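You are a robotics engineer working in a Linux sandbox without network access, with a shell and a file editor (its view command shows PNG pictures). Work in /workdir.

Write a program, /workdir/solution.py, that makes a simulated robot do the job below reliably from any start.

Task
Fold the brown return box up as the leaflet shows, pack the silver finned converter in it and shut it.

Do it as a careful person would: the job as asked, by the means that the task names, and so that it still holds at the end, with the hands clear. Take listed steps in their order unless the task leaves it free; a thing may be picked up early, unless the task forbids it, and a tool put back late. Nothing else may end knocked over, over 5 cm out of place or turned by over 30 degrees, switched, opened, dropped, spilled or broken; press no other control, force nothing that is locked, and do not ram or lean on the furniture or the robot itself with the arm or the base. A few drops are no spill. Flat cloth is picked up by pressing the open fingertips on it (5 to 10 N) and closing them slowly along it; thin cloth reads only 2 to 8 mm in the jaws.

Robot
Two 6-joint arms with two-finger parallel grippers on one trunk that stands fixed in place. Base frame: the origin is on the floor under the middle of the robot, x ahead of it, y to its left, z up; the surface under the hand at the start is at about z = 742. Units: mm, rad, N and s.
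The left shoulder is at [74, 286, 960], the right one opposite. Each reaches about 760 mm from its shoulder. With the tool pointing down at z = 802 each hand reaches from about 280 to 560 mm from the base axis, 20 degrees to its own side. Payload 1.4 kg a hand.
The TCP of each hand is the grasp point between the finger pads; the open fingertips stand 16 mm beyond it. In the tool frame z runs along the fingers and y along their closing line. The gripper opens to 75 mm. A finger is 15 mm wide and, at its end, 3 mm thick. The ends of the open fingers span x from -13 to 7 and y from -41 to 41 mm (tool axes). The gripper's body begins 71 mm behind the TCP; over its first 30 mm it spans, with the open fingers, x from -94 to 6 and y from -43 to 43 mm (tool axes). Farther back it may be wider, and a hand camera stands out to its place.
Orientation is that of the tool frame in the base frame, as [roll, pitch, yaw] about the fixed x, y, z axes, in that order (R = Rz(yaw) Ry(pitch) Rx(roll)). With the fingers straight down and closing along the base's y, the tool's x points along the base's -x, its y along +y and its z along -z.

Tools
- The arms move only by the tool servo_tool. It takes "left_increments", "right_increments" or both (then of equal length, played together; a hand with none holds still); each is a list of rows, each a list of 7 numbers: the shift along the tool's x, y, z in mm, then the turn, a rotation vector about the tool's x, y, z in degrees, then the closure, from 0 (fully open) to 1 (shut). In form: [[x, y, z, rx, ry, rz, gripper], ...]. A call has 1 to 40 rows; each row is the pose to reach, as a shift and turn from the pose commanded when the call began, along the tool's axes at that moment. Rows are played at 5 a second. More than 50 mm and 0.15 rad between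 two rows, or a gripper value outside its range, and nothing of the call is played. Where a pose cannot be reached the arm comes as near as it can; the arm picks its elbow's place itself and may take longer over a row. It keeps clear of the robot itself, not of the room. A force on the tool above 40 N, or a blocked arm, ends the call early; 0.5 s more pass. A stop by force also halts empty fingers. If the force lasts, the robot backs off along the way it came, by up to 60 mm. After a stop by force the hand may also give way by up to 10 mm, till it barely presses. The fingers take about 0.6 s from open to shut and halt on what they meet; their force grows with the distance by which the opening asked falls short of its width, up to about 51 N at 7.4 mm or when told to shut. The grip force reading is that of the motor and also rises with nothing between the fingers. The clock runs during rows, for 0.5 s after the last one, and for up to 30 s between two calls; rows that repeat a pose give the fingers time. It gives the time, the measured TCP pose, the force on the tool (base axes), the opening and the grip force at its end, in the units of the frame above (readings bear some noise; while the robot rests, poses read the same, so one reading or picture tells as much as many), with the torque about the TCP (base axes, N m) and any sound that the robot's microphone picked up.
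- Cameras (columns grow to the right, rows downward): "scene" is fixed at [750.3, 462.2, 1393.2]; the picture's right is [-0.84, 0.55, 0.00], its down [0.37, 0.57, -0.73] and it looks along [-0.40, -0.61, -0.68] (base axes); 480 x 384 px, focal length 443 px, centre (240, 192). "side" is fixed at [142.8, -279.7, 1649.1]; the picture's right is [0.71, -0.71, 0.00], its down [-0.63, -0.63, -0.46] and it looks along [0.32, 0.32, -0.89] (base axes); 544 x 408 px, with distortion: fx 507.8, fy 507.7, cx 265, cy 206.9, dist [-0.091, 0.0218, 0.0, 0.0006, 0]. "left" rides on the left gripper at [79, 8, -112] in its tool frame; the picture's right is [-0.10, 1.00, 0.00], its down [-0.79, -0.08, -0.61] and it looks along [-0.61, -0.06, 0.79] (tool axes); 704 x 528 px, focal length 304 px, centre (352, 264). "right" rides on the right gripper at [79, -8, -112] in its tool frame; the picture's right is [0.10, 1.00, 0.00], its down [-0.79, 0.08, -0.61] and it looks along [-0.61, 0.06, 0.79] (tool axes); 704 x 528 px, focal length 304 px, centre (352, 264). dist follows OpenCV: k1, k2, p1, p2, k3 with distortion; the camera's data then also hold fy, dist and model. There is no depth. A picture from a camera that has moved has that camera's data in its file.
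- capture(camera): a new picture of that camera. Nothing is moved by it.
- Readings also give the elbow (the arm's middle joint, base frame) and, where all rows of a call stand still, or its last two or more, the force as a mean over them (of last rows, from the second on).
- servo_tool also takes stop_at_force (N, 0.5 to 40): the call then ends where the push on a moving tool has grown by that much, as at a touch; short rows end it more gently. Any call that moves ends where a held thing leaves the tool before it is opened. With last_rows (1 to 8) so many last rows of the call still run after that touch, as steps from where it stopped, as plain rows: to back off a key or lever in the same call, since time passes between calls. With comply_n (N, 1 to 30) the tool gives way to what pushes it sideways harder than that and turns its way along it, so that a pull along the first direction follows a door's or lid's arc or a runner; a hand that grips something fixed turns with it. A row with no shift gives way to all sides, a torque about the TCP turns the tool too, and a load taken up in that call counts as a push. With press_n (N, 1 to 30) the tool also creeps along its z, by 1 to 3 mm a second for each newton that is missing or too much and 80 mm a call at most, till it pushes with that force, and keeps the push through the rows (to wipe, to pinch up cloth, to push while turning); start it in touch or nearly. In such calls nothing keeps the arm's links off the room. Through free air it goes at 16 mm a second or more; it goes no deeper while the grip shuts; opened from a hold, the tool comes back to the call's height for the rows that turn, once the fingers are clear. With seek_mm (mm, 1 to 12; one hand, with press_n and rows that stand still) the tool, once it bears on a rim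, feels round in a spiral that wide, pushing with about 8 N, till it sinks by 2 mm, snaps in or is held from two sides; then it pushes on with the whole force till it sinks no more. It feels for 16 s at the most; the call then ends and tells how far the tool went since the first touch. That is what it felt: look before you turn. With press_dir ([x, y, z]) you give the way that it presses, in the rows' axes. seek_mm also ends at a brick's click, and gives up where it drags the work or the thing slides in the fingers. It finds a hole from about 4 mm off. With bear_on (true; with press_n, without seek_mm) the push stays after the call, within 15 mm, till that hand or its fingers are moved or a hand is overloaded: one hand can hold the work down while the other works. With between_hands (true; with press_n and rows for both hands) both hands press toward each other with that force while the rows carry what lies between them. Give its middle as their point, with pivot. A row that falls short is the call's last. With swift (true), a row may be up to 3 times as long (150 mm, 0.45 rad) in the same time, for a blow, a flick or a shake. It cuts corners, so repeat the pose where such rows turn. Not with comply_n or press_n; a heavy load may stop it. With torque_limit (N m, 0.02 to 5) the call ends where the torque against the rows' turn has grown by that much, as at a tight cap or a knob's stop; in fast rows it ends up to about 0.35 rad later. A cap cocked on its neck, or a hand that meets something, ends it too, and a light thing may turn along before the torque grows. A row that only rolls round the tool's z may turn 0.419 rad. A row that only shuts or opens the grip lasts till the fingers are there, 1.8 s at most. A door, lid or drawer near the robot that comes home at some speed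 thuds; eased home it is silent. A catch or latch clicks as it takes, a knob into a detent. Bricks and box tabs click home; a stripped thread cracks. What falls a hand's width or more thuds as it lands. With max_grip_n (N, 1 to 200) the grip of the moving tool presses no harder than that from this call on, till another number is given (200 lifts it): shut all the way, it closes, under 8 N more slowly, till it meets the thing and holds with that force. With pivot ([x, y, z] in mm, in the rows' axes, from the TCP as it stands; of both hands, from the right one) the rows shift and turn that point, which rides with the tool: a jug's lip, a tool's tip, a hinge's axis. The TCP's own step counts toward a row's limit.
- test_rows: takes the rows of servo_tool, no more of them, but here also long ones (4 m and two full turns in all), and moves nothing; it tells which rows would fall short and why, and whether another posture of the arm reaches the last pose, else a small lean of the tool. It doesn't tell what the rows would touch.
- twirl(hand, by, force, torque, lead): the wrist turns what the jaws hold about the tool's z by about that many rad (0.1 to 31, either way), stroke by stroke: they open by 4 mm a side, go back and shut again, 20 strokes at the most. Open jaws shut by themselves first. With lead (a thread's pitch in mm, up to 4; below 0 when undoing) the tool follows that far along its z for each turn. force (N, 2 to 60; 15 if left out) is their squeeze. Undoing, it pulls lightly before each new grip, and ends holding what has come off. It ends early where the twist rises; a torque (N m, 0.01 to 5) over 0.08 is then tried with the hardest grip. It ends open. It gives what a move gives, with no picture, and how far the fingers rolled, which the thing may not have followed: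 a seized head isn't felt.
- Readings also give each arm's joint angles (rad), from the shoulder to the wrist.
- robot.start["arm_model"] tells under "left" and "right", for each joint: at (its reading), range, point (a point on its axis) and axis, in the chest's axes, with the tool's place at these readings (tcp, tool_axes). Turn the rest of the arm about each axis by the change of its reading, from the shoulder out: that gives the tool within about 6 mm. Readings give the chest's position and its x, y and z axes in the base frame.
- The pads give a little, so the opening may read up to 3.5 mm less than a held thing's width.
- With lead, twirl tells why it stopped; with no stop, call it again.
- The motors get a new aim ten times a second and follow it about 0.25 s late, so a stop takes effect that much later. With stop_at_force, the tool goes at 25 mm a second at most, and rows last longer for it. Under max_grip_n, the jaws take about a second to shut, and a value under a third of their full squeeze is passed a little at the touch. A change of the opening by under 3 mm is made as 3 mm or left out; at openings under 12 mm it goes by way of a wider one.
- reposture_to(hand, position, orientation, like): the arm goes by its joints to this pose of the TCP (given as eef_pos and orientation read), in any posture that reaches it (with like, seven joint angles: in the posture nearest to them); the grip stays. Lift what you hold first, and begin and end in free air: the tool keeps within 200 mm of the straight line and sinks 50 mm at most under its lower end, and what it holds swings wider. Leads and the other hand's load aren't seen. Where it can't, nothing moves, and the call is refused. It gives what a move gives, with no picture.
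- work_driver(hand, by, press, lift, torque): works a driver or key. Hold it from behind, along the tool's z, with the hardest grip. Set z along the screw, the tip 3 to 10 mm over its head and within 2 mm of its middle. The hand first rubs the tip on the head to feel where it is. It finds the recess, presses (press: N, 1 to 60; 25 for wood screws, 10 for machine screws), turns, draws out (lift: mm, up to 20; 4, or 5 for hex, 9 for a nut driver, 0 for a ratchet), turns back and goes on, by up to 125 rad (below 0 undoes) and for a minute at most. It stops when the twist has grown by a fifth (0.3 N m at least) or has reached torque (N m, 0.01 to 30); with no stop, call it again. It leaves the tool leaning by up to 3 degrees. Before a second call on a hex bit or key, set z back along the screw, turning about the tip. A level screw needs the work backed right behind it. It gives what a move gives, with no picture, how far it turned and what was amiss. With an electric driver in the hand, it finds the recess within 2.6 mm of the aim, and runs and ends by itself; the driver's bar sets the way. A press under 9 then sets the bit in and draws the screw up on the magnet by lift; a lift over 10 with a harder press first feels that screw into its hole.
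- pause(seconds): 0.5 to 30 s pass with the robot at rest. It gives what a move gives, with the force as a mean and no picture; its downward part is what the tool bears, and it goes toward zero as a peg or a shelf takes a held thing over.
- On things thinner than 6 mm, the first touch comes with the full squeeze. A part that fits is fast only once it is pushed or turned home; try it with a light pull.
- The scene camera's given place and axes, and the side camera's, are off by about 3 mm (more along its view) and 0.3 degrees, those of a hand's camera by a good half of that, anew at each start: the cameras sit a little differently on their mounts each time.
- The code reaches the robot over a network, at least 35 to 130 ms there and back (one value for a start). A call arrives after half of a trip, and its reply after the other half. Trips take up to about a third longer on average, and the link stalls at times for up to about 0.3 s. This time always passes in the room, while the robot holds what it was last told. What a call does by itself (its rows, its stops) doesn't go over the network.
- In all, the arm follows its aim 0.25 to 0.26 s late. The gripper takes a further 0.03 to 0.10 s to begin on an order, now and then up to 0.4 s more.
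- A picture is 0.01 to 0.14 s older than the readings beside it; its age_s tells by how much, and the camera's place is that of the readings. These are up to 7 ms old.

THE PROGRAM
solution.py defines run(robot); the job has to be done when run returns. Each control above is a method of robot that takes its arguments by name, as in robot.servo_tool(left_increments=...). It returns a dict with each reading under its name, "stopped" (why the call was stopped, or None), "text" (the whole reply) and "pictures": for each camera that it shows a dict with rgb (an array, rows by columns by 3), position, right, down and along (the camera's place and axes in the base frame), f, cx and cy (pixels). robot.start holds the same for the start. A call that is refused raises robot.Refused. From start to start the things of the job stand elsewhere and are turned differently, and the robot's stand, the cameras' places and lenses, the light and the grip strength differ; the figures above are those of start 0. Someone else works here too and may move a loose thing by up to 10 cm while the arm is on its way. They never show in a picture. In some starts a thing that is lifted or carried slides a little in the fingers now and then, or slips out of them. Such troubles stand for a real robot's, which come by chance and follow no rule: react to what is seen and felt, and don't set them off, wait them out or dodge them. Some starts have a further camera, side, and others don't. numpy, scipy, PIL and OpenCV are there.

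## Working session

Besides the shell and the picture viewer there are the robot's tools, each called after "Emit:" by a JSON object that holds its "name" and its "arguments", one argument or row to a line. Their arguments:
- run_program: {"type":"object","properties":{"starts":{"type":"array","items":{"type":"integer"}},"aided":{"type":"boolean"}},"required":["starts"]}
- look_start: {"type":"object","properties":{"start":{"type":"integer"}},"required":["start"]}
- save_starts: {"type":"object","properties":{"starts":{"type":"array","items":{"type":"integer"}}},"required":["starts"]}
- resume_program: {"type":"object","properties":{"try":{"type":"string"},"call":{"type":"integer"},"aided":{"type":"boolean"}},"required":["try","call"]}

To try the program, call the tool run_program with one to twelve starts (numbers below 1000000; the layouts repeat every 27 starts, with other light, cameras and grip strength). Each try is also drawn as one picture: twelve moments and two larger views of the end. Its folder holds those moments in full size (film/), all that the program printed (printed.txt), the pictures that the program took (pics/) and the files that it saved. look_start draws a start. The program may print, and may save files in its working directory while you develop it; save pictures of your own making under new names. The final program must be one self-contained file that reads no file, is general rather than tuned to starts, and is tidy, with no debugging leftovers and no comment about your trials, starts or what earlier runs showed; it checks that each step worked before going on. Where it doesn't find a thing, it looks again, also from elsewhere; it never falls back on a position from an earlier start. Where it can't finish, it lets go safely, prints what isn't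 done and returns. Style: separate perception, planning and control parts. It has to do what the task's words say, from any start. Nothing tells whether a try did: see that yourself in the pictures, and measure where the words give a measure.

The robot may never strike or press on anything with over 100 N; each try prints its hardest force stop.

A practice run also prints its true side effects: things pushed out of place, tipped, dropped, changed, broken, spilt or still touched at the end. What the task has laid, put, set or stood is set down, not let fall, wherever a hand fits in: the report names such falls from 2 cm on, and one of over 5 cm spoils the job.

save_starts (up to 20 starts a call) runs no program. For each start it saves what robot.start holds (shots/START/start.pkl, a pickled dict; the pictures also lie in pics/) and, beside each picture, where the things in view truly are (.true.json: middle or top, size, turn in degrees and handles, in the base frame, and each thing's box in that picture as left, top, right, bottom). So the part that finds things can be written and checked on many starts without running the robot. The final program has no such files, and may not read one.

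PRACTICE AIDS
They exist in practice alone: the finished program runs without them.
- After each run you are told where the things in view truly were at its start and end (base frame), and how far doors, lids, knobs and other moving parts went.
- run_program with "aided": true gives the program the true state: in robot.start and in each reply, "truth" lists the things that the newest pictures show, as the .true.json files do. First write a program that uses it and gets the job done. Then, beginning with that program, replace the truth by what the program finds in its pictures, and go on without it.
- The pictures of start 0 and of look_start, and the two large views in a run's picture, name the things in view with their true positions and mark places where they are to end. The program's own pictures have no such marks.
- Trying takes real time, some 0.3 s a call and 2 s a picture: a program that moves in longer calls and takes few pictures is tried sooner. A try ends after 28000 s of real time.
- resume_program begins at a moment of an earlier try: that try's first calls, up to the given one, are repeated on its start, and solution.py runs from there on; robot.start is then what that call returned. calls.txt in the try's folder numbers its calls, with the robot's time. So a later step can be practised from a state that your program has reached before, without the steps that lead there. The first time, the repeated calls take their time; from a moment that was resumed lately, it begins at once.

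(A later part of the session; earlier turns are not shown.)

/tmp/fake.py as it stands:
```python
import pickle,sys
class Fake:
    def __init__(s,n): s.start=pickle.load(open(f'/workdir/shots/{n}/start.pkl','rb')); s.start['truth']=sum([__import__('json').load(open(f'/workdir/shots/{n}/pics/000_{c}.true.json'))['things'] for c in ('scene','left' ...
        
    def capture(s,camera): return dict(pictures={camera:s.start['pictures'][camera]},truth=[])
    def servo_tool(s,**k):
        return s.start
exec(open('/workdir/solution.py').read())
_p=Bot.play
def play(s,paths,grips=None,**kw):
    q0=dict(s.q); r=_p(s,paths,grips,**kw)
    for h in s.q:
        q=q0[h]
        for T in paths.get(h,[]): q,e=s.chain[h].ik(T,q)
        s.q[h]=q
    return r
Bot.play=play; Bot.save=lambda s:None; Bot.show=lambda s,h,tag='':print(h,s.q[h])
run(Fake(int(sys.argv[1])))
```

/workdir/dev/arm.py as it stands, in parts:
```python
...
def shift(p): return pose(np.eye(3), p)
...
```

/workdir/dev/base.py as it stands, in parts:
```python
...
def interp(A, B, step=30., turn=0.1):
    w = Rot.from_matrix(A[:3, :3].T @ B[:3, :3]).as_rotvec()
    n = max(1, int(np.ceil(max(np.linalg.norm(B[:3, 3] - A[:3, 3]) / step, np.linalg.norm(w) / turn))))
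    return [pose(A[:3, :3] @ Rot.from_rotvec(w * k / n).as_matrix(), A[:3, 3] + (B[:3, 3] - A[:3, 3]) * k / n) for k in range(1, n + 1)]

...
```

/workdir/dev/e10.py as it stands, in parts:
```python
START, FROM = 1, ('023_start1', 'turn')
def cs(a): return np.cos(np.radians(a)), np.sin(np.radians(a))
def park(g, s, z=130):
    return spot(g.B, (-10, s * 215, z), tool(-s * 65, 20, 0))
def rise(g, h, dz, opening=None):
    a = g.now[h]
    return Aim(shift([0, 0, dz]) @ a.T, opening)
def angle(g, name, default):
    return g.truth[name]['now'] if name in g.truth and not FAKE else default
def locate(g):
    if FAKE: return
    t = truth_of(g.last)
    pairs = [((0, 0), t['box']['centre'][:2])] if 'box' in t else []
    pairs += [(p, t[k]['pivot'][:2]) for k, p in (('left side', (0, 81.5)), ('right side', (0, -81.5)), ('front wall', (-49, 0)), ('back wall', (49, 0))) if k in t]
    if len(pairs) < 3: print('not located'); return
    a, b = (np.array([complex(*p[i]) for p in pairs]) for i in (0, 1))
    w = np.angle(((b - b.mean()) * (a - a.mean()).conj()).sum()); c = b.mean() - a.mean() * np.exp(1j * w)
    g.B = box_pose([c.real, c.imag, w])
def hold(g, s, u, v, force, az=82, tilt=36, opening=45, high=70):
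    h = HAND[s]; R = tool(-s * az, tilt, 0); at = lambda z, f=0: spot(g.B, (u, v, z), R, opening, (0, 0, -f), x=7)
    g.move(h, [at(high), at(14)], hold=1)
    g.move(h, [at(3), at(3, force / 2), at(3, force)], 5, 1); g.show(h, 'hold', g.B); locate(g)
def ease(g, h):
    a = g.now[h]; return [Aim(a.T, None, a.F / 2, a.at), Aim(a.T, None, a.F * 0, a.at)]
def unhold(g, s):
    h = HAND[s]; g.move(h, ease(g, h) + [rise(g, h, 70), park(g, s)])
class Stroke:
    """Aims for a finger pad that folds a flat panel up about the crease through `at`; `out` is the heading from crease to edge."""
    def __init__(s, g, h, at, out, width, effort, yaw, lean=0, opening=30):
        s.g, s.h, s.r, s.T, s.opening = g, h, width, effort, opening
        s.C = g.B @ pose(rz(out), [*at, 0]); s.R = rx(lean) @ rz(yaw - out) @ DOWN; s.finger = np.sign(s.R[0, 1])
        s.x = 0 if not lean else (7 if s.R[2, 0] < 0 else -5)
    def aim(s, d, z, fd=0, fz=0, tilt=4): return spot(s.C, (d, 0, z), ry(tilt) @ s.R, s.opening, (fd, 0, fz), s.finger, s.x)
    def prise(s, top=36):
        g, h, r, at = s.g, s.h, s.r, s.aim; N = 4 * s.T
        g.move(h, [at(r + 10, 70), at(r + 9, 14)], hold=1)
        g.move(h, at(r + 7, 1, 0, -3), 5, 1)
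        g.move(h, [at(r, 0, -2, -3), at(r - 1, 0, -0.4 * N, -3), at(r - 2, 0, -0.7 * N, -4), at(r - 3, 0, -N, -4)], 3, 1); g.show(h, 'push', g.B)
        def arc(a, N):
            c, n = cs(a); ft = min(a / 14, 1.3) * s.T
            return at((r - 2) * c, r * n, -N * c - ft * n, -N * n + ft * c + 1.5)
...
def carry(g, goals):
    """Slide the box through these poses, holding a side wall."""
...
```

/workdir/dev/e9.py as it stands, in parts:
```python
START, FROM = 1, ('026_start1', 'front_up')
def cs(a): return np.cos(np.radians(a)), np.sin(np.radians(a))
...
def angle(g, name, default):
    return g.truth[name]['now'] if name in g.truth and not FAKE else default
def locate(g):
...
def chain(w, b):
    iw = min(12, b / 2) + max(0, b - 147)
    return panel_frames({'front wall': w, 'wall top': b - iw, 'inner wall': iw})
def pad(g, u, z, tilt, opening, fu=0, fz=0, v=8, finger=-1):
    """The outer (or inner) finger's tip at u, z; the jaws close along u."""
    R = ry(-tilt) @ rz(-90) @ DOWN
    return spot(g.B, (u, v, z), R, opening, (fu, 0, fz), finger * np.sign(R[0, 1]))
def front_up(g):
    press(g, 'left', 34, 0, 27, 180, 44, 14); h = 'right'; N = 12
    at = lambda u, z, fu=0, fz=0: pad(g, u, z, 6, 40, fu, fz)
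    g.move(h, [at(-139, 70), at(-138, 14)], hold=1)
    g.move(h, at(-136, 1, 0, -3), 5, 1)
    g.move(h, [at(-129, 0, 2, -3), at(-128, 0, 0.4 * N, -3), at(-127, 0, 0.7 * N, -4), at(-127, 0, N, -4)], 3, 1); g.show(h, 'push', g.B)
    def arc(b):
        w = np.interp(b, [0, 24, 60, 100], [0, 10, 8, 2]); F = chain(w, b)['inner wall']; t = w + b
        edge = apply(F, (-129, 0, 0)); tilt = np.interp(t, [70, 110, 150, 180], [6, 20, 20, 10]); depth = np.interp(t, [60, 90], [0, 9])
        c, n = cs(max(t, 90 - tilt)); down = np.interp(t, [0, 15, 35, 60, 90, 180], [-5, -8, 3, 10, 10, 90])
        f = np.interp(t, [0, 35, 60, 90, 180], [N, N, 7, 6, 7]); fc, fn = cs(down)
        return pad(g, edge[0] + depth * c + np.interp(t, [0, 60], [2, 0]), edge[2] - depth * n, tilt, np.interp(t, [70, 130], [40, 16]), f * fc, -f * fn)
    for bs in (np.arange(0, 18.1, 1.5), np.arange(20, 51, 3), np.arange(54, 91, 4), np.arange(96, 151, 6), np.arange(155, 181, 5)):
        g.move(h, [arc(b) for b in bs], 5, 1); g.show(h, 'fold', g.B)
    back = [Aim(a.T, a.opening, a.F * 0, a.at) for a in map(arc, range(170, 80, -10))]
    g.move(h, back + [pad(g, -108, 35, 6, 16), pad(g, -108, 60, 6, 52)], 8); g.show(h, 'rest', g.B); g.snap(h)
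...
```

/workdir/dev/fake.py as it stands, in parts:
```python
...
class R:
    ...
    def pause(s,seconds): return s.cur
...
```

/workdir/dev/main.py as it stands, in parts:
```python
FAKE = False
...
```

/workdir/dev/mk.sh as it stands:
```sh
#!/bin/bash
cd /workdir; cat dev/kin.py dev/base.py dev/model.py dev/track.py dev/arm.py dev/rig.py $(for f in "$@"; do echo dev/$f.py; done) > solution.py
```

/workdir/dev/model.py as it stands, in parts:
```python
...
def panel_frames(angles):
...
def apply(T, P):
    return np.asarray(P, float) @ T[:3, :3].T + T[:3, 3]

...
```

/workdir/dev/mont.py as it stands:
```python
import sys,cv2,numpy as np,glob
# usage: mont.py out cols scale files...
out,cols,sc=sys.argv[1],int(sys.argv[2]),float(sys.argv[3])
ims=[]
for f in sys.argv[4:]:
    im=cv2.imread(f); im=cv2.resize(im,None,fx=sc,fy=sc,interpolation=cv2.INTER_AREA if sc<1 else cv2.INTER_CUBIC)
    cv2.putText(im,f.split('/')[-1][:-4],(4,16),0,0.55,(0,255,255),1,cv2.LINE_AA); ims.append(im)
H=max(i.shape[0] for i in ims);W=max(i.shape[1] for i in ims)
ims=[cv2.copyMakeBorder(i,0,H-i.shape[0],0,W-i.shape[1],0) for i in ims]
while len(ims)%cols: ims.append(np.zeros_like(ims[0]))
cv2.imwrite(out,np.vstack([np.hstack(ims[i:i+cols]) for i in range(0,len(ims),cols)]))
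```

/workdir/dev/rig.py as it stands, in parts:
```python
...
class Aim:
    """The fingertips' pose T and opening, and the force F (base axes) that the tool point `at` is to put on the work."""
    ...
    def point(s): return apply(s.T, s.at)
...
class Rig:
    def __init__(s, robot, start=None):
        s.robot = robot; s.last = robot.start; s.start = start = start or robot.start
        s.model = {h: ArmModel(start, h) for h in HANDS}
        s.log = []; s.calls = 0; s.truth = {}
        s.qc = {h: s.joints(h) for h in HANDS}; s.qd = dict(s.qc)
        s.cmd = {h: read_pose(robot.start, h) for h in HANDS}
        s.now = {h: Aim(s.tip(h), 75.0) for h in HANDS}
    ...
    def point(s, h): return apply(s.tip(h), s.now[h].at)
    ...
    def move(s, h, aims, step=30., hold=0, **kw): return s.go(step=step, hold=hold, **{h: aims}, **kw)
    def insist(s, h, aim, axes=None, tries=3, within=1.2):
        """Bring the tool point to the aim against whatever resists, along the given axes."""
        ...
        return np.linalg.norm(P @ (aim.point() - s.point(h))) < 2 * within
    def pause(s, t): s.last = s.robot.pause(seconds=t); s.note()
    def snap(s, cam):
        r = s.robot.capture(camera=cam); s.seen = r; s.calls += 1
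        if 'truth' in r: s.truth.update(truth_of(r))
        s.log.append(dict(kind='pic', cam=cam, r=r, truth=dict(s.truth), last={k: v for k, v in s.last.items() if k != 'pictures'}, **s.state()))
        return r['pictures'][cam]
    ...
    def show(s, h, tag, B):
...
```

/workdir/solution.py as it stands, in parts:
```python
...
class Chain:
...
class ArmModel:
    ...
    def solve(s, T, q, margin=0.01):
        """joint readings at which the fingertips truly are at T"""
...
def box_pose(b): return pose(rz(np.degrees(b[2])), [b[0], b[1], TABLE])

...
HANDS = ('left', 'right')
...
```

View /workdir/start0/pics/000_right.png

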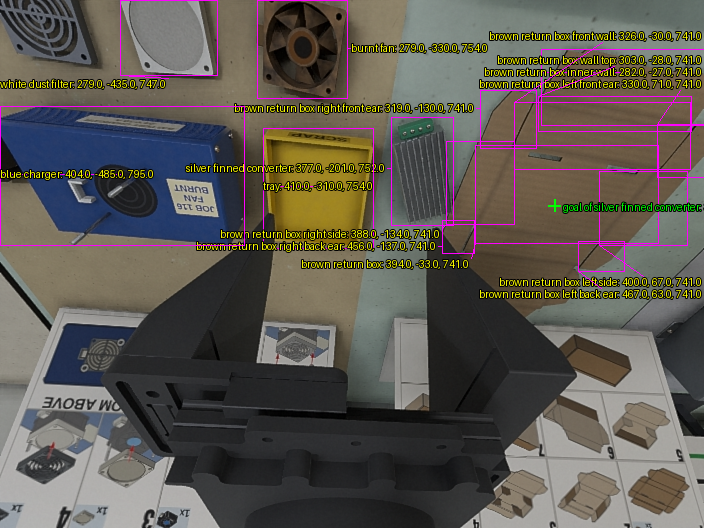

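```bash
cd /workdir
python3 - <<'E'
s=open('dev/e9.py').read()
i=s.index('def front_up(g)'); 
head=s[:i].replace("('026_start1', 'front_up')","('023_start1', 'turn')")
open('dev/common.py','w').write(head.split('\n',1)[1])
open('dev/e11.py','w').write('''START, FROM = 1, ('023_start1', 'turn')
def holder(g, force=27, u=34, v=12):
    at = lambda z, f=0: pad(g, u, z, -44, 0, 0, -f, v, 0)
    g.move('left', [at(70), at(16)], hold=1)
    g.move('left', [at(5), at(5, force / 2), at(5, force)], 5, 1); g.show('left', 'hold', g.B); locate(g)
def front_up(g):
    holder(g); h = 'right'; N = 12; V = 20
    at = lambda u, z, fu=0, fz=0: pad(g, u, z, 6, 40, fu, fz, V)
    g.move(h, [at(-139, 70), at(-138, 14)], hold=1)
    g.move(h, at(-136, 1, 0, -3), 5, 1)
    g.move(h, [at(-129, 0, 2, -3), at(-128, 0, 0.4 * N, -3), at(-127, 0, 0.7 * N, -4), at(-127, 0, N, -4)], 3, 1); g.show(h, 'push', g.B)
    def arc(b):
        w = np.interp(b, [0, 24, 60, 100], [0, 10, 8, 2]); F = chain(w, b)['inner wall']; t = w + b
        edge = apply(F, (-129, 0, 0)); tilt = 6; depth = np.interp(t, [60, 90], [0, 9])
        c, n = cs(max(t, 90 - tilt)); down = np.interp(t, [0, 15, 35, 60, 90, 180], [-5, -8, 3, 10, 10, 90])
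        f = np.interp(t, [0, 35, 60, 90, 180], [N, N, 7, 5, 7]); fc, fn = cs(down)
        return pad(g, edge[0] + depth * c + np.interp(t, [0, 60], [2, 0]), edge[2] - depth * n, tilt, 40, f * fc, -f * fn, V)
    for bs in (np.arange(0, 18.1, 1.5), np.arange(20, 51, 3), np.arange(54, 79, 4)):
        g.move(h, [arc(b) for b in bs], 5, 1); g.show(h, 'fold', g.B)
    def grip(w, wt, t, opening=0, fu=0, fz=0, r=14):
        p = apply(panel_frames({'front wall': w, 'wall top': wt, 'inner wall': t - w - wt})['inner wall'], (-94 - r, 0, 1.5))
        return pad(g, p[0], p[2], 90 - t, opening, fu, fz, V, 0)
    g.move(h, [pad(g, -94, 22, 6, 20, 3, -2, V), grip(0, 70, 84, 0, 0, -2)], 5, 3); g.show(h, 'pinch %.1f' % g.last[h + '_opening'], g.B)
    g.move(h, [grip(0, 45, 90, 0, -4, -7), grip(0, 45, 110, 0, -4, -7)], 5, 1, turn=0.07); g.show(h, 'bend', g.B)
    g.move(h, [grip(0, 45, 132, 0, -4, -7)], 5, 1, turn=0.07); g.show(h, 'bend', g.B)
    g.move(h, [grip(0, 45, 132)] + [grip(w, 45 - w / 4, 132, 0, 2 * cs(w)[1], 2 * cs(w)[0]) for w in range(5, 61, 5)], 5, 1); g.show(h, 'lift', g.B)
    g.move(h, [grip(45, 33, 120), grip(30, 33, 108)] + [grip(30, 33, 108, 22)] * 2 + [grip(30, 33, 100, 30, r=50)], 8, 1); g.show(h, 'rest', g.B); g.snap(h)
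def roll(g):
    h = 'right'; U = [g.B[:3, 0]]; UZ = [g.B[:3, 0], g.B[:3, 2]]; V = 12
    P = lambda *a: pad(g, *a, v=V)
    g.move(h, [P(-115, 75, 15, 56), P(-112, 25, 25, 56), P(-102, 3, 30, 56), P(-88, 3, 30, 56)], 12, 1); g.show(h, 'seat', g.B)
    def arc(w):
        c, n = cs(w); r = np.interp(w, [30, 90], [28, 25]); f = 4.5
        return P(-49 - r * c - 1.5 * n, 1.5 + r * n - 1.5 * c, np.interp(w, [30, 80], [30, 42]), 56, f * n, f * c * 0.6)
    g.move(h, [P(-80, 7, 30, 56, 1, 1)] + [arc(w) for w in range(30, 61, 5)], 3, 1); g.show(h, 'wall', g.B)
    g.move(h, [arc(w) for w in range(65, 81, 5)], 3, 1); g.show(h, 'wall', g.B)
    a = P(-51, 26, 42, 56, 4.5, 0); g.move(h, a, 3, 1); g.show(h, 'wall', g.B); g.insist(h, a, UZ, 4, 1); g.show(h, 'wall', g.B)
    g.snap(h)
    for z, tilt, opening, fu, fz in ((26, 40, 34, 3, -3), (25, 24, 30, 1, -7), (23, 8, 24, 0, -9), (20, 0, 17, 0, -8), (18, 0, 8, 0, -8), (16, 0, 0, 0, -8)):
        a = P(-50.5, z, tilt, opening, fu, fz) if opening else pad(g, -45.5, z, 0, 0, fu, fz, V); g.move(h, a, 3, 2, turn=0.05); g.show(h, 'roll %.1f' % g.last[h + '_opening'], g.B)
        if opening > 10: g.insist(h, a, UZ, 2, 2); g.show(h, '   ', g.B)
        if not FAKE and angle(g, 'front wall', 90) < 60: return
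    g.snap(h)
    g.move(h, [P(-56, 14, 0, 20)] * 3 + [P(-60, 70, 0, 28)], 8, 2); g.show(h, 'off', g.B); g.snap(h)
STAGES = [drag, left_side, right_side, ears, turn, front_up, roll]
''')
E
dev/mk.sh cal common e11 main; python3 dev/fake.py 1 2>&1 | grep -E '!!|==|Error'
```

```text
== drag call 8 t=14
== left_side call 20 t=45
== right_side call 30 t=69
   !! call 41 {'hands': 11}
   !! call 53 {'hands': 11}
== ears call 56 t=164
   !! call 62 {'hands': 14}
== turn call 69 t=191
RuntimeError: unreachable right row 0 of 7 err 5.6 q [0.81 1.33 0.59 1.53 1.91 0.82] p [366.5  -16.4  759.15]
```

```bash
cd /workdir; sed -i 's/132, 0/126, 0/g; s/45, 132)/45, 126)/' dev/e11.py; dev/mk.sh cal common e11 main; python3 dev/fake.py 1 2>&1 | grep -E '!!|==|Error' | tail -8; python3 -c "
import pickle;s=pickle.load(open('shots/1/start.pkl','rb'));print(s['arm_model']['right']['range'])"
```

```text
== left_side call 20 t=45
== right_side call 30 t=69
   !! call 41 {'hands': 11}
   !! call 53 {'hands': 11}
== ears call 56 t=164
   !! call 62 {'hands': 14}
== turn call 69 t=191
RuntimeError: unreachable right row 0 of 5 err 10.9 q [0.82 1.34 0.56 1.53 1.91 0.83] p [366.5  -16.3  759.15]
[[-2.58309, 3.01942], [-1.53589, 2.05949], [0.0, 0.0], [0.03491, 3.05433], [-1.53589, 1.53589], [0.03491, 3.10669], [-2.05949, 2.05949]]
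```

```bash
cd /workdir; sed -i 's/126, 0/132, 0/g; s/45, 126)/45, 132)/' dev/e11.py; python3 - <<'E'
s=open('/workdir/dev/e11.py').read()
s=s.replace("def holder(","def turn2(g):\n    carry(g, [(388, 70 - (w - 90) / 2, w) for w in range(97, 126, 7)]); g.snap('scene'); g.snap('side'); g.pause(0.5); locate(g)\ndef holder(").replace("turn, front_up","turn, turn2, front_up")
open('/workdir/dev/e11.py','w').write(s)
E
dev/mk.sh cal common e11 main; python3 dev/fake.py 1 2>&1 | grep -E '!!|==|Error' | tail -8
```

```text
== right_side call 30 t=69
   !! call 41 {'hands': 11}
   !! call 53 {'hands': 11}
== ears call 56 t=164
   !! call 62 {'hands': 14}
== turn call 69 t=191
== turn2 call 77 t=202
RuntimeError: unreachable right row 5 of 7 err 19.6 q [0.91 1.55 0.25 1.53 2.32 0.35] p [418.98 -26.62 756.85]
```

```bash
cd /workdir; cat > /tmp/feas.py <<'E'
import sys,pickle,numpy as np
src=open('/workdir/solution.py').read(); exec(src)
st=pickle.load(open('/workdir/shots/1/start.pkl','rb'))
M={h:ArmModel(st,h) for h in HANDS}
class G: pass
g=G()
def ok(h,aims):
    q=np.array(st[h+'_joint angles'])[Chain.JOINTS]
    for a in aims:
        q,e=M[h].solve(a.T,q,0.07)
        if e>0.5: return False
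    return True
for x0,y0 in ((360,-40),(360,20),(360,80),(400,-40),(400,20),(400,80),(440,-40),(440,20),(440,80)):
    row=''
    for yaw in range(60,181,15):
        g.B=box_pose([x0,y0,np.radians(yaw)])
        pr=ok('right',[pad(g,-139,70,6,40,v=20),pad(g,-139,0,6,40,v=20)])
        t=max([t for t in range(90,141,5) if ok('right',[pad(g,-90,20,0,0,v=20),pad(g,-83,17,90-t,0,v=20),pad(g,-60,50,90-t,0,v=20)])] or [0])
        r=ok('right',[pad(g,-102,3,30,56),pad(g,-50,26,42,56),pad(g,-50,16,0,10),pad(g,-50,70,0,10)])
        l=ok('left',[pad(g,34,70,-44,0,v=12),pad(g,34,3,-44,0,v=12)])
        row+=' %3d:%s%3d%s%s'%(yaw,'p' if pr else '-',t,'r' if r else '-','h' if l else '-')
    print(x0,y0,row)
E
python3 /tmp/feas.py
```

```text
360 -40   60:p120rh  75:p120rh  90:p125rh 105:p135rh 120:p140rh 135:p140rh 150:p140-h 165:p140-- 180:-140--
360 20   60:p110rh  75:p115rh  90:p115rh 105:p120rh 120:p135rh 135:p140rh 150:p140-h 165:-140-- 180:-140--
360 80   60:p105rh  75:p105rh  90:p105rh 105:p105rh 120:p110rh 135:p125-h 150:-140-h 165:-  0-h 180:-  0--
400 -40   60:p115rh  75:p115rh  90:p120rh 105:p130rh 120:p140rh 135:p140-h 150:-140-h 165:-140-- 180:-140--
400 20   60:p110rh  75:p110rh  90:p110rh 105:p115rh 120:p125rh 135:p140-h 150:-140-h 165:-  0-- 180:-  0--
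400 80   60:p100rh  75:p100rh  90:p100rh 105:p100rh 120:p100-h 135:-  0-h 150:-  0-h 165:-  0-h 180:-  0--
440 -40   60:p110r-  75:p110rh  90:p115rh 105:p125rh 120:p140rh 135:-140-h 150:-140-h 165:-  0-- 180:-  0--
440 20   60:p105r-  75:p105rh  90:p105rh 105:p105rh 120:p110-h 135:-  0-h 150:-  0-h 165:-  0-h 180:-  0--
440 80   60:p 95r-  75:p 95rh  90:p 90-h 105:p  0-h 120:-  0-h 135:-  0-h 150:-  0-h 165:-  0-h 180:-  0--
```

```bash
cd /workdir; python3 - <<'E'
s=open('/workdir/dev/e11.py').read()
s=s.replace("[(388, 70 - (w - 90) / 2, w) for w in range(97, 126, 7)]","[(380, 66, 95), (372, 60, 100), (364, 54, 105)]")
a=s.index("    for bs in ("); b=s.index("def roll(g)")
s=s[:a]+'''    for bs in (np.arange(0, 18.1, 1.5), np.arange(20, 39, 3)):
        g.move(h, [arc(b) for b in bs], 5, 1); g.show(h, 'fold', g.B)
    def grip(w, wt, t, opening=0, fu=0, fz=0, r=14, tilt=None, finger=0):
        p = apply(panel_frames({'front wall': w, 'wall top': wt, 'inner wall': t - w - wt})['inner wall'], (-94 - r, 0, 0 if finger else 1.5))
        return pad(g, p[0], p[2], 90 - t if tilt is None else tilt, opening, fu, fz, V, finger)
    g.move(h, [grip(14, 28, 54, 36, 6, 2, 36, 22, -1), grip(22, 24, 56, 30, 3, 2, 30, 34, -1), grip(22, 24, 56, 22, 2, 1, 14, 34, -1)], 3, 1, turn=0.05); g.show(h, 'under', g.B)
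    g.move(h, [grip(18, 24, 58)], 5, 3); g.show(h, 'pinch %.1f' % g.last[h + '_opening'], g.B)
    g.move(h, [grip(0, 20, 70, 0, -2, -8), grip(0, 15, 90, 0, -3, -9)], 5, 1, turn=0.07); g.show(h, 'bend', g.B)
    g.move(h, [grip(0, 15, 110, 0, -3, -9)], 5, 1, turn=0.07); g.show(h, 'bend', g.B)
    g.move(h, [grip(0, 15, 110, 0, 1, -2)] + [grip(0, 15, 110, 16, 5, -2, 20, -12, -1)] * 2, 5, 1); g.show(h, 'open', g.B)
    def lay(t):
        c, n = cs(t - 90 + 22); return grip(0, np.interp(t, [110, 150, 180], [15, 15, 30]), t, 16, 7 * c, -7 * n, 25, np.interp(t, [110, 140], [-8, 5]), -1)
    g.move(h, [lay(t) for t in range(115, 146, 6)], 5, 1); g.show(h, 'lay', g.B)
    g.move(h, [lay(t) for t in range(150, 181, 6)], 5, 1); g.show(h, 'lay', g.B)
    back = [Aim(a.T, a.opening, a.F * 0, a.at) for a in map(lay, range(170, 100, -10))]
    g.move(h, back + [pad(g, -108, 35, 6, 16, v=V), pad(g, -108, 60, 6, 52, v=V)], 8); g.show(h, 'rest', g.B); g.snap(h)
'''+s[b:]
s=s.replace("turn2, front_up, roll]","turn2, front_up]")
open('/workdir/dev/e11.py','w').write(s)
E
dev/mk.sh cal common e11 main; python3 dev/fake.py 1 2>&1 | grep -E '!!|==|Error' | tail -5
```

```text
== ears call 56 t=164
   !! call 62 {'hands': 14}
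== turn call 69 t=191
== turn2 call 77 t=201
== front_up call 93 t=237
```

Emit:
{"name": "resume_program", "arguments": {
  "try": "023_start1",
  "call": 69,
  "aided": true
}}

```text
start 1: the program ran to its end; ended at 250 s after 24 calls; force stops 0; side effects: pk box is still touched; picture: runs/031_start1/film.png
truly, at the start (base frame, mm): brown return box middle [386.0, 92.0, 741.0], turned -77.0 degrees; silver finned converter middle [328.0, -132.0, 752.0], turned 17.0 degrees; brown return box inside top [387.0, 93.0, 743.0], turned -77.0 degrees; brown return box left side middle [364.0, 191.0, 741.0], turned to 0.0 degrees (shut 90.0, open 0.0); brown return box left front ear middle [296.0, 175.0, 741.0], turned to -0.0 degrees (shut 90.0, open 0.0); brown return box right front ear middle [340.0, -21.0, 741.0], turned to -0.0 degrees (shut 90.0, open 0.0); brown return box left back ear middle [430.0, 205.0, 741.0], turned to 0.0 degrees (shut 90.0, open 0.0); brown return box front wall middle [319.0, 77.0, 741.0], turned to -0.0 degrees (shut 90.0, open 0.0); brown return box wall top middle [297.0, 73.0, 741.0], turned to -0.0 degrees (shut 90.0, open 0.0); brown return box back wall middle [452.0, 107.0, 741.0], turned to 0.0 degrees (shut 90.0, open 0.0); brown return box inner wall middle [276.0, 68.0, 741.0], turned to 0.0 degrees (shut 90.0, open 0.0); brown return box right side middle [408.0, -6.0, 741.0], turned to 0.0 degrees (shut 90.0, open 0.0); brown return box left lid wing middle [497.0, 209.0, 741.0], turned to 0.0 degrees (shut 90.0, open 0.0); brown return box lid middle [514.0, 121.0, 741.0], turned to 0.0 degrees (shut 90.0, open 0.0); burnt fan middle [279.0, -280.0, 754.0], turned -96.0 degrees; tray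 middle [410.0, -260.0, 754.0], turned -90.0 degrees
truly, at the end (base frame, mm): brown return box middle [369.0, 57.0, 741.0], turned 15.0 degrees; silver finned converter middle [328.0, -132.0, 752.0], turned 17.0 degrees; brown return box inside top [369.0, 58.0, 743.0], turned 15.0 degrees; brown return box back wall middle [352.0, 123.0, 742.0], turned to 0.7 degrees (shut 90.0, open 0.0); brown return box inner wall middle [395.0, -40.0, 767.0], turned to 38.2 degrees (shut 90.0, open 0.0); brown return box left back ear middle [290.0, 89.0, 766.0], turned to 75.9 degrees (shut 90.0, open 0.0); brown return box wall top middle [392.0, -30.0, 748.0], turned to 20.9 degrees (shut 90.0, open 0.0); brown return box front wall middle [387.0, -9.0, 744.0], turned to 7.2 degrees (shut 90.0, open 0.0); brown return box left front ear middle [318.0, -7.0, 767.0], turned to 84.4 degrees (shut 90.0, open 0.0); brown return box right back ear middle [424.0, 123.0, 767.0], turned to 78.5 degrees (shut 90.0, open 0.0); brown return box lid middle [336.0, 184.0, 742.0], turned to 0.4 degrees (shut 90.0, open 0.0); brown return box left side middle [284.0, 34.0, 759.0], turned to 69.9 degrees (shut 90.0, open 0.0); brown return box right front ear middle [447.0, 28.0, 768.0], turned to 84.5 degrees (shut 90.0, open 0.0); brown return box right side middle [456.0, 80.0, 759.0], turned to 65.9 degrees (shut 90.0, open 0.0); brown return box left lid wing middle [248.0, 163.0, 743.0], turned to 0.6 degrees (shut 90.0, open 0.0); brown return box right lid wing middle [422.0, 209.0, 743.0], turned to 0.7 degrees (shut 90.0, open 0.0)
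truly, parts that move: brown return box left side turns from 90 (shut) to 0 (open) degrees: 0 at the start, 0 to 76 on the way, 69.9 at the end; brown return box left front ear turns from 90 (shut) to 0 (open) degrees: -0 at the start, -0 to 84.4 on the way, 84.4 at the end; brown return box right front ear turns from 90 (shut) to 0 (open) degrees: -0 at the start, -0 to 84.5 on the way, 84.5 at the end; brown return box left back ear turns from 90 (shut) to 0 (open) degrees: 0 at the start, 0 to 76 on the way, 75.9 at the end; brown return box front wall turns from 90 (shut) to 0 (open) degrees: -0 at the start, -0.4 to 17.2 on the way, 7.2 at the end; brown return box wall top turns from 90 (shut) to 0 (open) degrees: -0 at the start, -0 to 36 on the way, 20.9 at the end; brown return box back wall turns from 90 (shut) to 0 (open) degrees: 0 at the start, 0 to 0.7 on the way, 0.7 at the end; brown return box inner wall turns from 90 (shut) to 0 (open) degrees: 0 at the start, -0.1 to 79.1 on the way, 38.2 at the end
carry 4 right 1 1
pinch r 0.7 83.0 25.4 F -0.0 0.4 -1.6 |ls=76 rs=66 lfe=84 rfe=84 lbe=76 rbe=78| 389 73 90 0
there r 2.0 79.8 25.4 F -0.0 0.6 -1.2 || 369 56 105 0
off r -1.6 100.6 68.2 F 0.2 0.4 1.7 |ls=70| 
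== turn2 call 77 t=212
hold l 38.7 13.3 -0.1 F -0.3 0.4 -26.4 || 
push r -126.9 19.6 0.7 F 11.6 0.1 -3.2 || 
fold r -123.7 19.4 22.1 F 11.6 0.2 1.4 |fw=8 wt=9 iw=8| 369 57 105 0
fold r -115.1 19.5 38.1 F 9.2 -0.1 -2.0 |fw=14 wt=18 iw=14| 
under r -99.8 18.6 38.3 F 3.5 -0.2 -2.0 |fw=17 wt=34 iw=6| 
pinch 2.0 r -99.2 18.4 36.3 F 1.3 -0.0 -2.1 |fw=16| 
bend r -93.0 17.6 28.1 F -3.4 -0.2 -12.5 |fw=-0 wt=36 iw=52| 
bend r -86.5 17.6 26.2 F -4.0 -0.2 -11.4 |wt=30 iw=79| 
open r -89.2 20.6 18.6 F 5.3 0.1 -0.5 |fw=6 wt=35 iw=62| 
lay r -91.9 22.6 4.4 F 4.0 0.7 -1.5 |fw=2 wt=30 iw=56| 
lay r -92.2 22.4 3.6 F 0.5 0.4 -5.7 |fw=0 wt=32| 
rest r -112.6 21.3 54.7 F 0.7 0.1 2.5 |fw=7 wt=21 iw=38| 
== front_up call 93 t=250
```

```bash
cd /workdir; python3 - <<'E'
s=open('/workdir/dev/e11.py').read()
s=s.replace("('023_start1', 'turn')","('031_start1', 'front_up')").replace("turn2, front_up]","turn2, front_up, roll]")
s=s.replace("P(-115, 75, 15, 56), P(-112, 25, 25, 56), P(-102, 3, 30, 56), P(-88, 3, 30, 56)], 12, 1)","P(-122, 60, 15, 56), P(-120, 25, 25, 56), P(-108, 3, 34, 56), P(-100, 1, 34, 56, 0, -2), P(-88, 1, 34, 56, 2, -2)], 8, 1)")
s=s.replace("[P(-80, 7, 30, 56, 1, 1)] + ","[P(-82, 4, 34, 56, 3, 1), P(-79, 9, 34, 56, 3, 2)] + ").replace("[30, 80], [30, 42]","[30, 80], [34, 42]")
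s=s.replace("((26, 40, 34, 3, -3), ","((26, 42, 44, 4, -2), (26, 40, 34, 3, -4), ")
open('/workdir/dev/e11.py','w').write(s)
E
dev/mk.sh cal common e11 main; python3 dev/fake.py 1 2>&1 | grep -E '!!|==|Error' | tail -5
```

```text
   !! call 62 {'hands': 14}
== turn call 69 t=191
== turn2 call 77 t=201
== front_up call 93 t=237
== roll call 114 t=278
```

Emit:
{"name": "resume_program", "arguments": {
  "try": "031_start1",
  "call": 93,
  "aided": true
}}

```text
start 1: the program ran to its end; ended at 274 s after 15 calls; force stops 0; side effects: pk box is still touched; pk box front is still touched; pk box inner is still touched; picture: runs/032_start1/film.png
truly, at the start (base frame, mm): brown return box middle [386.0, 92.0, 741.0], turned -77.0 degrees; silver finned converter middle [328.0, -132.0, 752.0], turned 17.0 degrees; brown return box inside top [387.0, 93.0, 743.0], turned -77.0 degrees; brown return box left side middle [364.0, 191.0, 741.0], turned to 0.0 degrees (shut 90.0, open 0.0); brown return box left front ear middle [296.0, 175.0, 741.0], turned to -0.0 degrees (shut 90.0, open 0.0); brown return box right front ear middle [340.0, -21.0, 741.0], turned to -0.0 degrees (shut 90.0, open 0.0); brown return box left back ear middle [430.0, 205.0, 741.0], turned to 0.0 degrees (shut 90.0, open 0.0); brown return box front wall middle [319.0, 77.0, 741.0], turned to -0.0 degrees (shut 90.0, open 0.0); brown return box wall top middle [297.0, 73.0, 741.0], turned to -0.0 degrees (shut 90.0, open 0.0); brown return box back wall middle [452.0, 107.0, 741.0], turned to 0.0 degrees (shut 90.0, open 0.0); brown return box inner wall middle [276.0, 68.0, 741.0], turned to 0.0 degrees (shut 90.0, open 0.0); brown return box right side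 middle [408.0, -6.0, 741.0], turned to 0.0 degrees (shut 90.0, open 0.0); brown return box left lid wing middle [497.0, 209.0, 741.0], turned to 0.0 degrees (shut 90.0, open 0.0); brown return box lid middle [514.0, 121.0, 741.0], turned to 0.0 degrees (shut 90.0, open 0.0); burnt fan middle [279.0, -280.0, 754.0], turned -96.0 degrees; tray middle [410.0, -260.0, 754.0], turned -90.0 degrees
truly, at the end (base frame, mm): brown return box middle [369.0, 57.0, 741.0], turned 15.0 degrees; silver finned converter middle [328.0, -132.0, 752.0], turned 17.0 degrees; brown return box inside top [369.0, 59.0, 743.0], turned 15.0 degrees; brown return box inner wall middle [383.0, 4.0, 786.0], turned to 92.2 degrees (shut 90.0, open 0.0); brown return box wall top middle [388.0, -12.0, 777.0], turned to 12.7 degrees (shut 90.0, open 0.0); brown return box back wall middle [352.0, 123.0, 742.0], turned to 0.9 degrees (shut 90.0, open 0.0); brown return box front wall middle [385.0, 0.0, 758.0], turned to 56.6 degrees (shut 90.0, open 0.0); brown return box left back ear middle [290.0, 89.0, 766.0], turned to 75.9 degrees (shut 90.0, open 0.0); brown return box left front ear middle [318.0, -6.0, 767.0], turned to 84.5 degrees (shut 90.0, open 0.0); brown return box right front ear middle [447.0, 29.0, 768.0], turned to 86.0 degrees (shut 90.0, open 0.0); brown return box right back ear middle [423.0, 123.0, 767.0], turned to 78.5 degrees (shut 90.0, open 0.0); brown return box lid middle [336.0, 184.0, 743.0], turned to 0.3 degrees (shut 90.0, open 0.0); brown return box left side middle [284.0, 35.0, 759.0], turned to 69.5 degrees (shut 90.0, open 0.0); brown return box right side middle [455.0, 80.0, 759.0], turned to 67.2 degrees (shut 90.0, open 0.0); brown return box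 left lid wing middle [248.0, 163.0, 743.0], turned to 0.6 degrees (shut 90.0, open 0.0); brown return box right lid wing middle [422.0, 209.0, 743.0], turned to 0.6 degrees (shut 90.0, open 0.0)
truly, parts that move: brown return box left side turns from 90 (shut) to 0 (open) degrees: 0 at the start, 0 to 76 on the way, 69.5 at the end; brown return box left front ear turns from 90 (shut) to 0 (open) degrees: -0 at the start, -0 to 87.9 on the way, 84.5 at the end; brown return box right front ear turns from 90 (shut) to 0 (open) degrees: -0 at the start, -0 to 90.7 on the way, 86 at the end; brown return box left back ear turns from 90 (shut) to 0 (open) degrees: 0 at the start, 0 to 76 on the way, 75.9 at the end; brown return box front wall turns from 90 (shut) to 0 (open) degrees: -0 at the start, -0.4 to 86.1 on the way, 56.6 at the end; brown return box wall top turns from 90 (shut) to 0 (open) degrees: -0 at the start, -0 to 36 on the way, 12.7 at the end; brown return box back wall turns from 90 (shut) to 0 (open) degrees: 0 at the start, 0 to 0.9 on the way, 0.9 at the end; brown return box inner wall turns from 90 (shut) to 0 (open) degrees: 0 at the start, -0.1 to 92.2 on the way, 92.2 at the end
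seat r -86.3 10.2 2.2 F 1.7 0.2 -1.8 |ls=70 rs=66 lfe=84 rfe=84 lbe=76 rbe=78 fw=7 wt=21 iw=38| 369 57 105 0
wall r -74.6 10.2 18.7 F 6.5 0.1 1.4 |fw=36| 
wall r -63.3 9.8 23.6 F 6.7 0.0 0.3 |fw=54| 
wall r -61.5 10.4 21.7 F 6.5 0.3 0.1 || 
wall r -49.4 10.2 25.7 F 4.7 0.5 1.7 |lfe=88 rfe=91 fw=86| 
roll 44.8 r -56.1 10.2 24.1 F 5.6 0.1 -1.3 |lfe=84 rfe=85 fw=68 wt=24 iw=62| 
    r -55.2 10.3 24.4 F 7.4 0.2 -2.6 |fw=69| 
roll 37.8 r -59.0 10.5 22.8 F 4.8 0.3 -3.0 |rfe=84 fw=56 wt=14 iw=91| 
    r -58.6 10.5 22.7 F 7.9 0.3 -4.6 |rs=67 rfe=86 wt=13 iw=92| 
== roll call 108 t=274
```

```bash
cd /workdir; python3 - <<'E'
s=open('/workdir/dev/rig.py').read()
s=s.replace("    def pause(s, t)","""    def follow(s, h, aims, within=1.5, tries=3, gain=0.8, limit=35, step=4, turn=0.07, tag=None, B=None):
        \"\"\"Take the tool point through the aims one by one; what it falls short by is added to the command and kept.\"\"\"
        for aim in aims:
            for k in range(tries):
                s.move(h, Aim(shift(s.bias[h]) @ aim.T, aim.opening, aim.F, aim.at), step, 0, turn=turn)
                e = aim.point() - s.point(h)
                if np.linalg.norm(e) < within: break
                s.bias[h] = s.bias[h] + gain * e; s.bias[h] *= min(1, limit / np.linalg.norm(s.bias[h]))
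            if tag: s.show(h, '%s k%d o%.0f' % (tag, k, s.last[h + '_opening']), B)
    def pause(s, t)""").replace("s.log = []; s.calls = 0; s.truth = {}","s.log = []; s.calls = 0; s.truth = {}; s.bias = {h: np.zeros(3) for h in HANDS}")
open('/workdir/dev/rig.py','w').write(s)
s=open('/workdir/dev/e11.py').read()
a=s.index("    def arc(w):\n        c, n = cs(w); r = np.interp(w, [30, 90]"); b=s.index("STAGES")
s=s[:a]+'''    def arc(w):
        c, n = cs(w); r = np.interp(w, [30, 90], [28, 29]); f = 6
        return P(-49 - r * c - 1.5 * n, 1.5 + r * n - 1.5 * c, np.interp(w, [30, 80], [34, 45]), 58, f * n, f * c * 0.8)
    g.move(h, [P(-82, 4, 34, 56, 3, 1), P(-79, 9, 34, 56, 3, 2)] + [arc(w) for w in range(30, 51, 5)], 3, 1); g.show(h, 'wall', g.B)
    F = lambda aims, **k: g.follow(h, aims, tag='f', B=g.B, **k)
    F([arc(w) for w in (60, 70, 78)], tries=1); F([arc(87)]); g.snap(h)
    F([P(-51.5, 30, 45, o, 6, fz) for o, fz in ((48, -1), (40, -3), (33, -4), (26, -6), (20, -8))], tries=2)
    F([P(-51, z, tilt, o, fu, fz) for z, tilt, o, fu, fz in ((27, 42, 17, 5, -12), (25, 34, 16, 4, -12), (24, 24, 15, 3, -12), (22, 12, 14, 2, -10), (18, 0, 13, 1, -8), (16, 0, 9, 0, -8))], tries=2, within=2)
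    g.snap(h); g.snap('left')
    g.move(h, Aim(g.now[h].T, 0, g.now[h].F), 3, 3); g.show(h, 'squeeze %.1f' % g.last[h + '_opening'], g.B)
    g.move(h, [P(-56, 14, 0, 20)] * 3 + [P(-60, 70, 0, 28)], 8, 2); g.show(h, 'off', g.B); g.snap(h)
'''+s[b:]
open('/workdir/dev/e11.py','w').write(s)
E
dev/mk.sh cal common e11 main; python3 dev/fake.py 1 2>&1 | grep -E '!!|==|Error' | tail -3
```

```text
== turn2 call 77 t=201
== front_up call 93 t=237
== roll call 128 t=273
```

Emit:
{"name": "resume_program", "arguments": {
  "try": "031_start1",
  "call": 93,
  "aided": true
}}

```text
start 1: the program crashed; ended at 264 s after 10 calls; force stops 0; side effects: pk box is still touched; pk box front is still touched; pk box inner is still touched; picture: runs/033_start1/film.png
truly, at the start (base frame, mm): brown return box middle [386.0, 92.0, 741.0], turned -77.0 degrees; silver finned converter middle [328.0, -132.0, 752.0], turned 17.0 degrees; brown return box inside top [387.0, 93.0, 743.0], turned -77.0 degrees; brown return box left side middle [364.0, 191.0, 741.0], turned to 0.0 degrees (shut 90.0, open 0.0); brown return box left front ear middle [296.0, 175.0, 741.0], turned to -0.0 degrees (shut 90.0, open 0.0); brown return box right front ear middle [340.0, -21.0, 741.0], turned to -0.0 degrees (shut 90.0, open 0.0); brown return box left back ear middle [430.0, 205.0, 741.0], turned to 0.0 degrees (shut 90.0, open 0.0); brown return box front wall middle [319.0, 77.0, 741.0], turned to -0.0 degrees (shut 90.0, open 0.0); brown return box wall top middle [297.0, 73.0, 741.0], turned to -0.0 degrees (shut 90.0, open 0.0); brown return box back wall middle [452.0, 107.0, 741.0], turned to 0.0 degrees (shut 90.0, open 0.0); brown return box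 inner wall middle [276.0, 68.0, 741.0], turned to 0.0 degrees (shut 90.0, open 0.0); brown return box right side middle [408.0, -6.0, 741.0], turned to 0.0 degrees (shut 90.0, open 0.0); brown return box left lid wing middle [497.0, 209.0, 741.0], turned to 0.0 degrees (shut 90.0, open 0.0); brown return box lid middle [514.0, 121.0, 741.0], turned to 0.0 degrees (shut 90.0, open 0.0); burnt fan middle [279.0, -280.0, 754.0], turned -96.0 degrees; tray middle [410.0, -260.0, 754.0], turned -90.0 degrees
truly, at the end (base frame, mm): brown return box middle [369.0, 57.0, 742.0], turned 15.0 degrees; silver finned converter middle [328.0, -132.0, 752.0], turned 17.0 degrees; brown return box inside top [369.0, 59.0, 743.0], turned 15.0 degrees; brown return box inner wall middle [385.0, -3.0, 784.0], turned to 83.2 degrees (shut 90.0, open 0.0); brown return box wall top middle [389.0, -18.0, 772.0], turned to 21.2 degrees (shut 90.0, open 0.0); brown return box front wall middle [386.0, -4.0, 755.0], turned to 45.3 degrees (shut 90.0, open 0.0); brown return box back wall middle [352.0, 123.0, 742.0], turned to 0.6 degrees (shut 90.0, open 0.0); brown return box left back ear middle [290.0, 89.0, 767.0], turned to 75.9 degrees (shut 90.0, open 0.0); brown return box left front ear middle [318.0, -6.0, 767.0], turned to 84.5 degrees (shut 90.0, open 0.0); brown return box right front ear middle [447.0, 28.0, 768.0], turned to 84.2 degrees (shut 90.0, open 0.0); brown return box right back ear middle [424.0, 123.0, 767.0], turned to 78.5 degrees (shut 90.0, open 0.0); brown return box left side middle [284.0, 34.0, 760.0], turned to 69.5 degrees (shut 90.0, open 0.0); brown return box lid middle [336.0, 184.0, 743.0], turned to 0.3 degrees (shut 90.0, open 0.0); brown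 return box right side middle [456.0, 80.0, 759.0], turned to 66.0 degrees (shut 90.0, open 0.0); brown return box left lid wing middle [248.0, 163.0, 743.0], turned to 0.6 degrees (shut 90.0, open 0.0); brown return box right lid wing middle [422.0, 209.0, 743.0], turned to 0.6 degrees (shut 90.0, open 0.0)
truly, parts that move: brown return box left side turns from 90 (shut) to 0 (open) degrees: 0 at the start, 0 to 69.9 on the way, 69.5 at the end; brown return box left front ear turns from 90 (shut) to 0 (open) degrees: -0 at the start, -0 to 87.3 on the way, 84.5 at the end; brown return box right front ear turns from 90 (shut) to 0 (open) degrees: -0 at the start, -0 to 88.3 on the way, 84.2 at the end; brown return box left back ear turns from 90 (shut) to 0 (open) degrees: 0 at the start, 0 to 75.9 on the way, 75.9 at the end; brown return box front wall turns from 90 (shut) to 0 (open) degrees: -0 at the start, -0 to 84.7 on the way, 45.3 at the end; brown return box wall top turns from 90 (shut) to 0 (open) degrees: -0 at the start, -0 to 21.2 on the way, 21.2 at the end; brown return box back wall turns from 90 (shut) to 0 (open) degrees: 0 at the start, 0 to 0.8 on the way, 0.6 at the end; brown return box inner wall turns from 90 (shut) to 0 (open) degrees: 0 at the start, 0 to 83.2 on the way, 83.2 at the end
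seat r -86.4 9.8 2.1 F 1.6 0.3 -1.6 |ls=70 rs=66 lfe=84 rfe=84 lbe=76 rbe=78 fw=7 wt=21 iw=38| 369 57 105 0
wall r -67.5 10.4 26.6 F 5.0 0.0 1.7 |fw=54| 
f k0 o57 r -60.1 10.1 30.7 F 5.2 -0.1 1.4 |fw=69| 
f k0 o57 r -53.0 10.1 33.4 F 4.3 0.1 0.8 |lfe=86 rfe=86 fw=82| 
f k0 o56 r -53.0 10.4 32.9 F 4.0 0.3 0.2 || 
f k0 o56 r -52.1 11.1 30.5 F 4.0 0.5 -0.1 || 
f k1 o48 r -50.8 11.5 31.0 F 3.6 0.5 -1.9 |lfe=87 rfe=88 fw=84| 
Traceback (most recent call last):
  File "solution.py", line 718, in run
    f(g); print('==', f.__name__, 'call', g.calls, 't=%.0f' % g.last['time_s'])
    ~^^^
  File "solution.py", line 698, in roll
    F([P(-51.5, 30, 45, o, 6, fz) for o, fz in ((48, -1), (40, -3), (33, -4), (26, -6), (20, -8))], tries=2)
    ~^^^^^^^^^^^^^^^^^^^^^^^^^^^^^^^^^^^^^^^^^^^^^^^^^^^^^^^^^^^^^^^^^^^^^^^^^^^^^^^^^^^^^^^^^^^^^^^^^^^^^^^
  File "solution.py", line 696, in <lambda>
    F = lambda aims, **k: g.follow(h, aims, tag='f', B=g.B, **k)
                          ~~~~~~~~^^^^^^^^^^^^^^^^^^^^^^^^^^^^^^
  File "solution.py", line 493, in follow
    s.move(h, Aim(shift(s.bias[h]) @ aim.T, aim.opening, aim.F, aim.at), step, 0, turn=turn)
    ~~~~~~^^^^^^^^^^^^^^^^^^^^^^^^^^^^^^^^^^^^^^^^^^^^^^^^^^^^^^^^^^^^^^^^^^^^^^^^^^^^^^^^^^
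  File "solution.py", line 479, in move
    def move(s, h, aims, step=30., hold=0, **kw): return s.go(step=step, hold=hold, **{h: aims}, **kw)
                                                         ~~~~^^^^^^^^^^^^^^^^^^^^^^^^^^^^^^^^^^^^^^^^^
  File "solution.py", line 478, in go
    return s.play(paths, **options)
           ~~~~~~^^^^^^^^^^^^^^^^^^
  File "solution.py", line 457, in play
    if 'out of reach' in s.last['text'] or (s.last['stopped'] and 'stop_at_force' not in kw): raise RuntimeError('call cut short')
                                                                                              ^^^^^^^^^^^^^^^^^^^^^^^^^^^^^^^^^^^^
RuntimeError: call cut short
```

```bash
cd /workdir; python3 - <<'E'
import pickle
L=pickle.load(open('runs/033_start1/log.pkl','rb'))['log']
r=L[-1]['r']; print(r['text']); print(r['stopped'])
E
python3 dev/mont.py v/a.png 2 1 runs/033_start1/pics/*right.png runs/033_start1/film/11*.png
```

```text
time_s: 263.8
left_eef_pos: [345.3, 96.2, 751.0]
left_orientation: [-2.396, -0.042, -2.878]
left_force: [1.5, 0.1, 0.9]
left_ft_torque: [-0.06, -0.02, -0.01]
left_opening: 0.0
left_gripper_force: 43.2
left_joint angles: [0.264, 0.656, 0.0, 2.302, -0.222, 0.927, 0.682]
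left_elbow: [235.1, 252.9, 1169.1]
right_eef_pos: [373.4, -4.0, 777.8]
right_orientation: [2.417, 0.033, -2.868]
right_force: [1.4, 0.3, 0.1]
right_ft_torque: [0.03, -0.03, 0.01]
right_opening: 38.6
right_gripper_force: 8.9
right_joint angles: [0.485, 0.852, 0.0, 1.634, 0.443, 0.873, 0.276]
right_elbow: [254.0, -197.9, 1134.2]
right joints allow a turn about the tool's z of: [1.745, -2.443]
chest position: [0.1, 0.1, 960.1]
chest axes: [[1.0, 0.0001, 0.0], [-0.0001, 1.0, 0.0], [0.0, 0.0, 1.0]]
stopped in row 2 (right hand): the held thing left the tool; the commanded pose is now the measured one
stopped in row 2 (right hand): the held thing left the tool; the commanded pose is now the measured one
```

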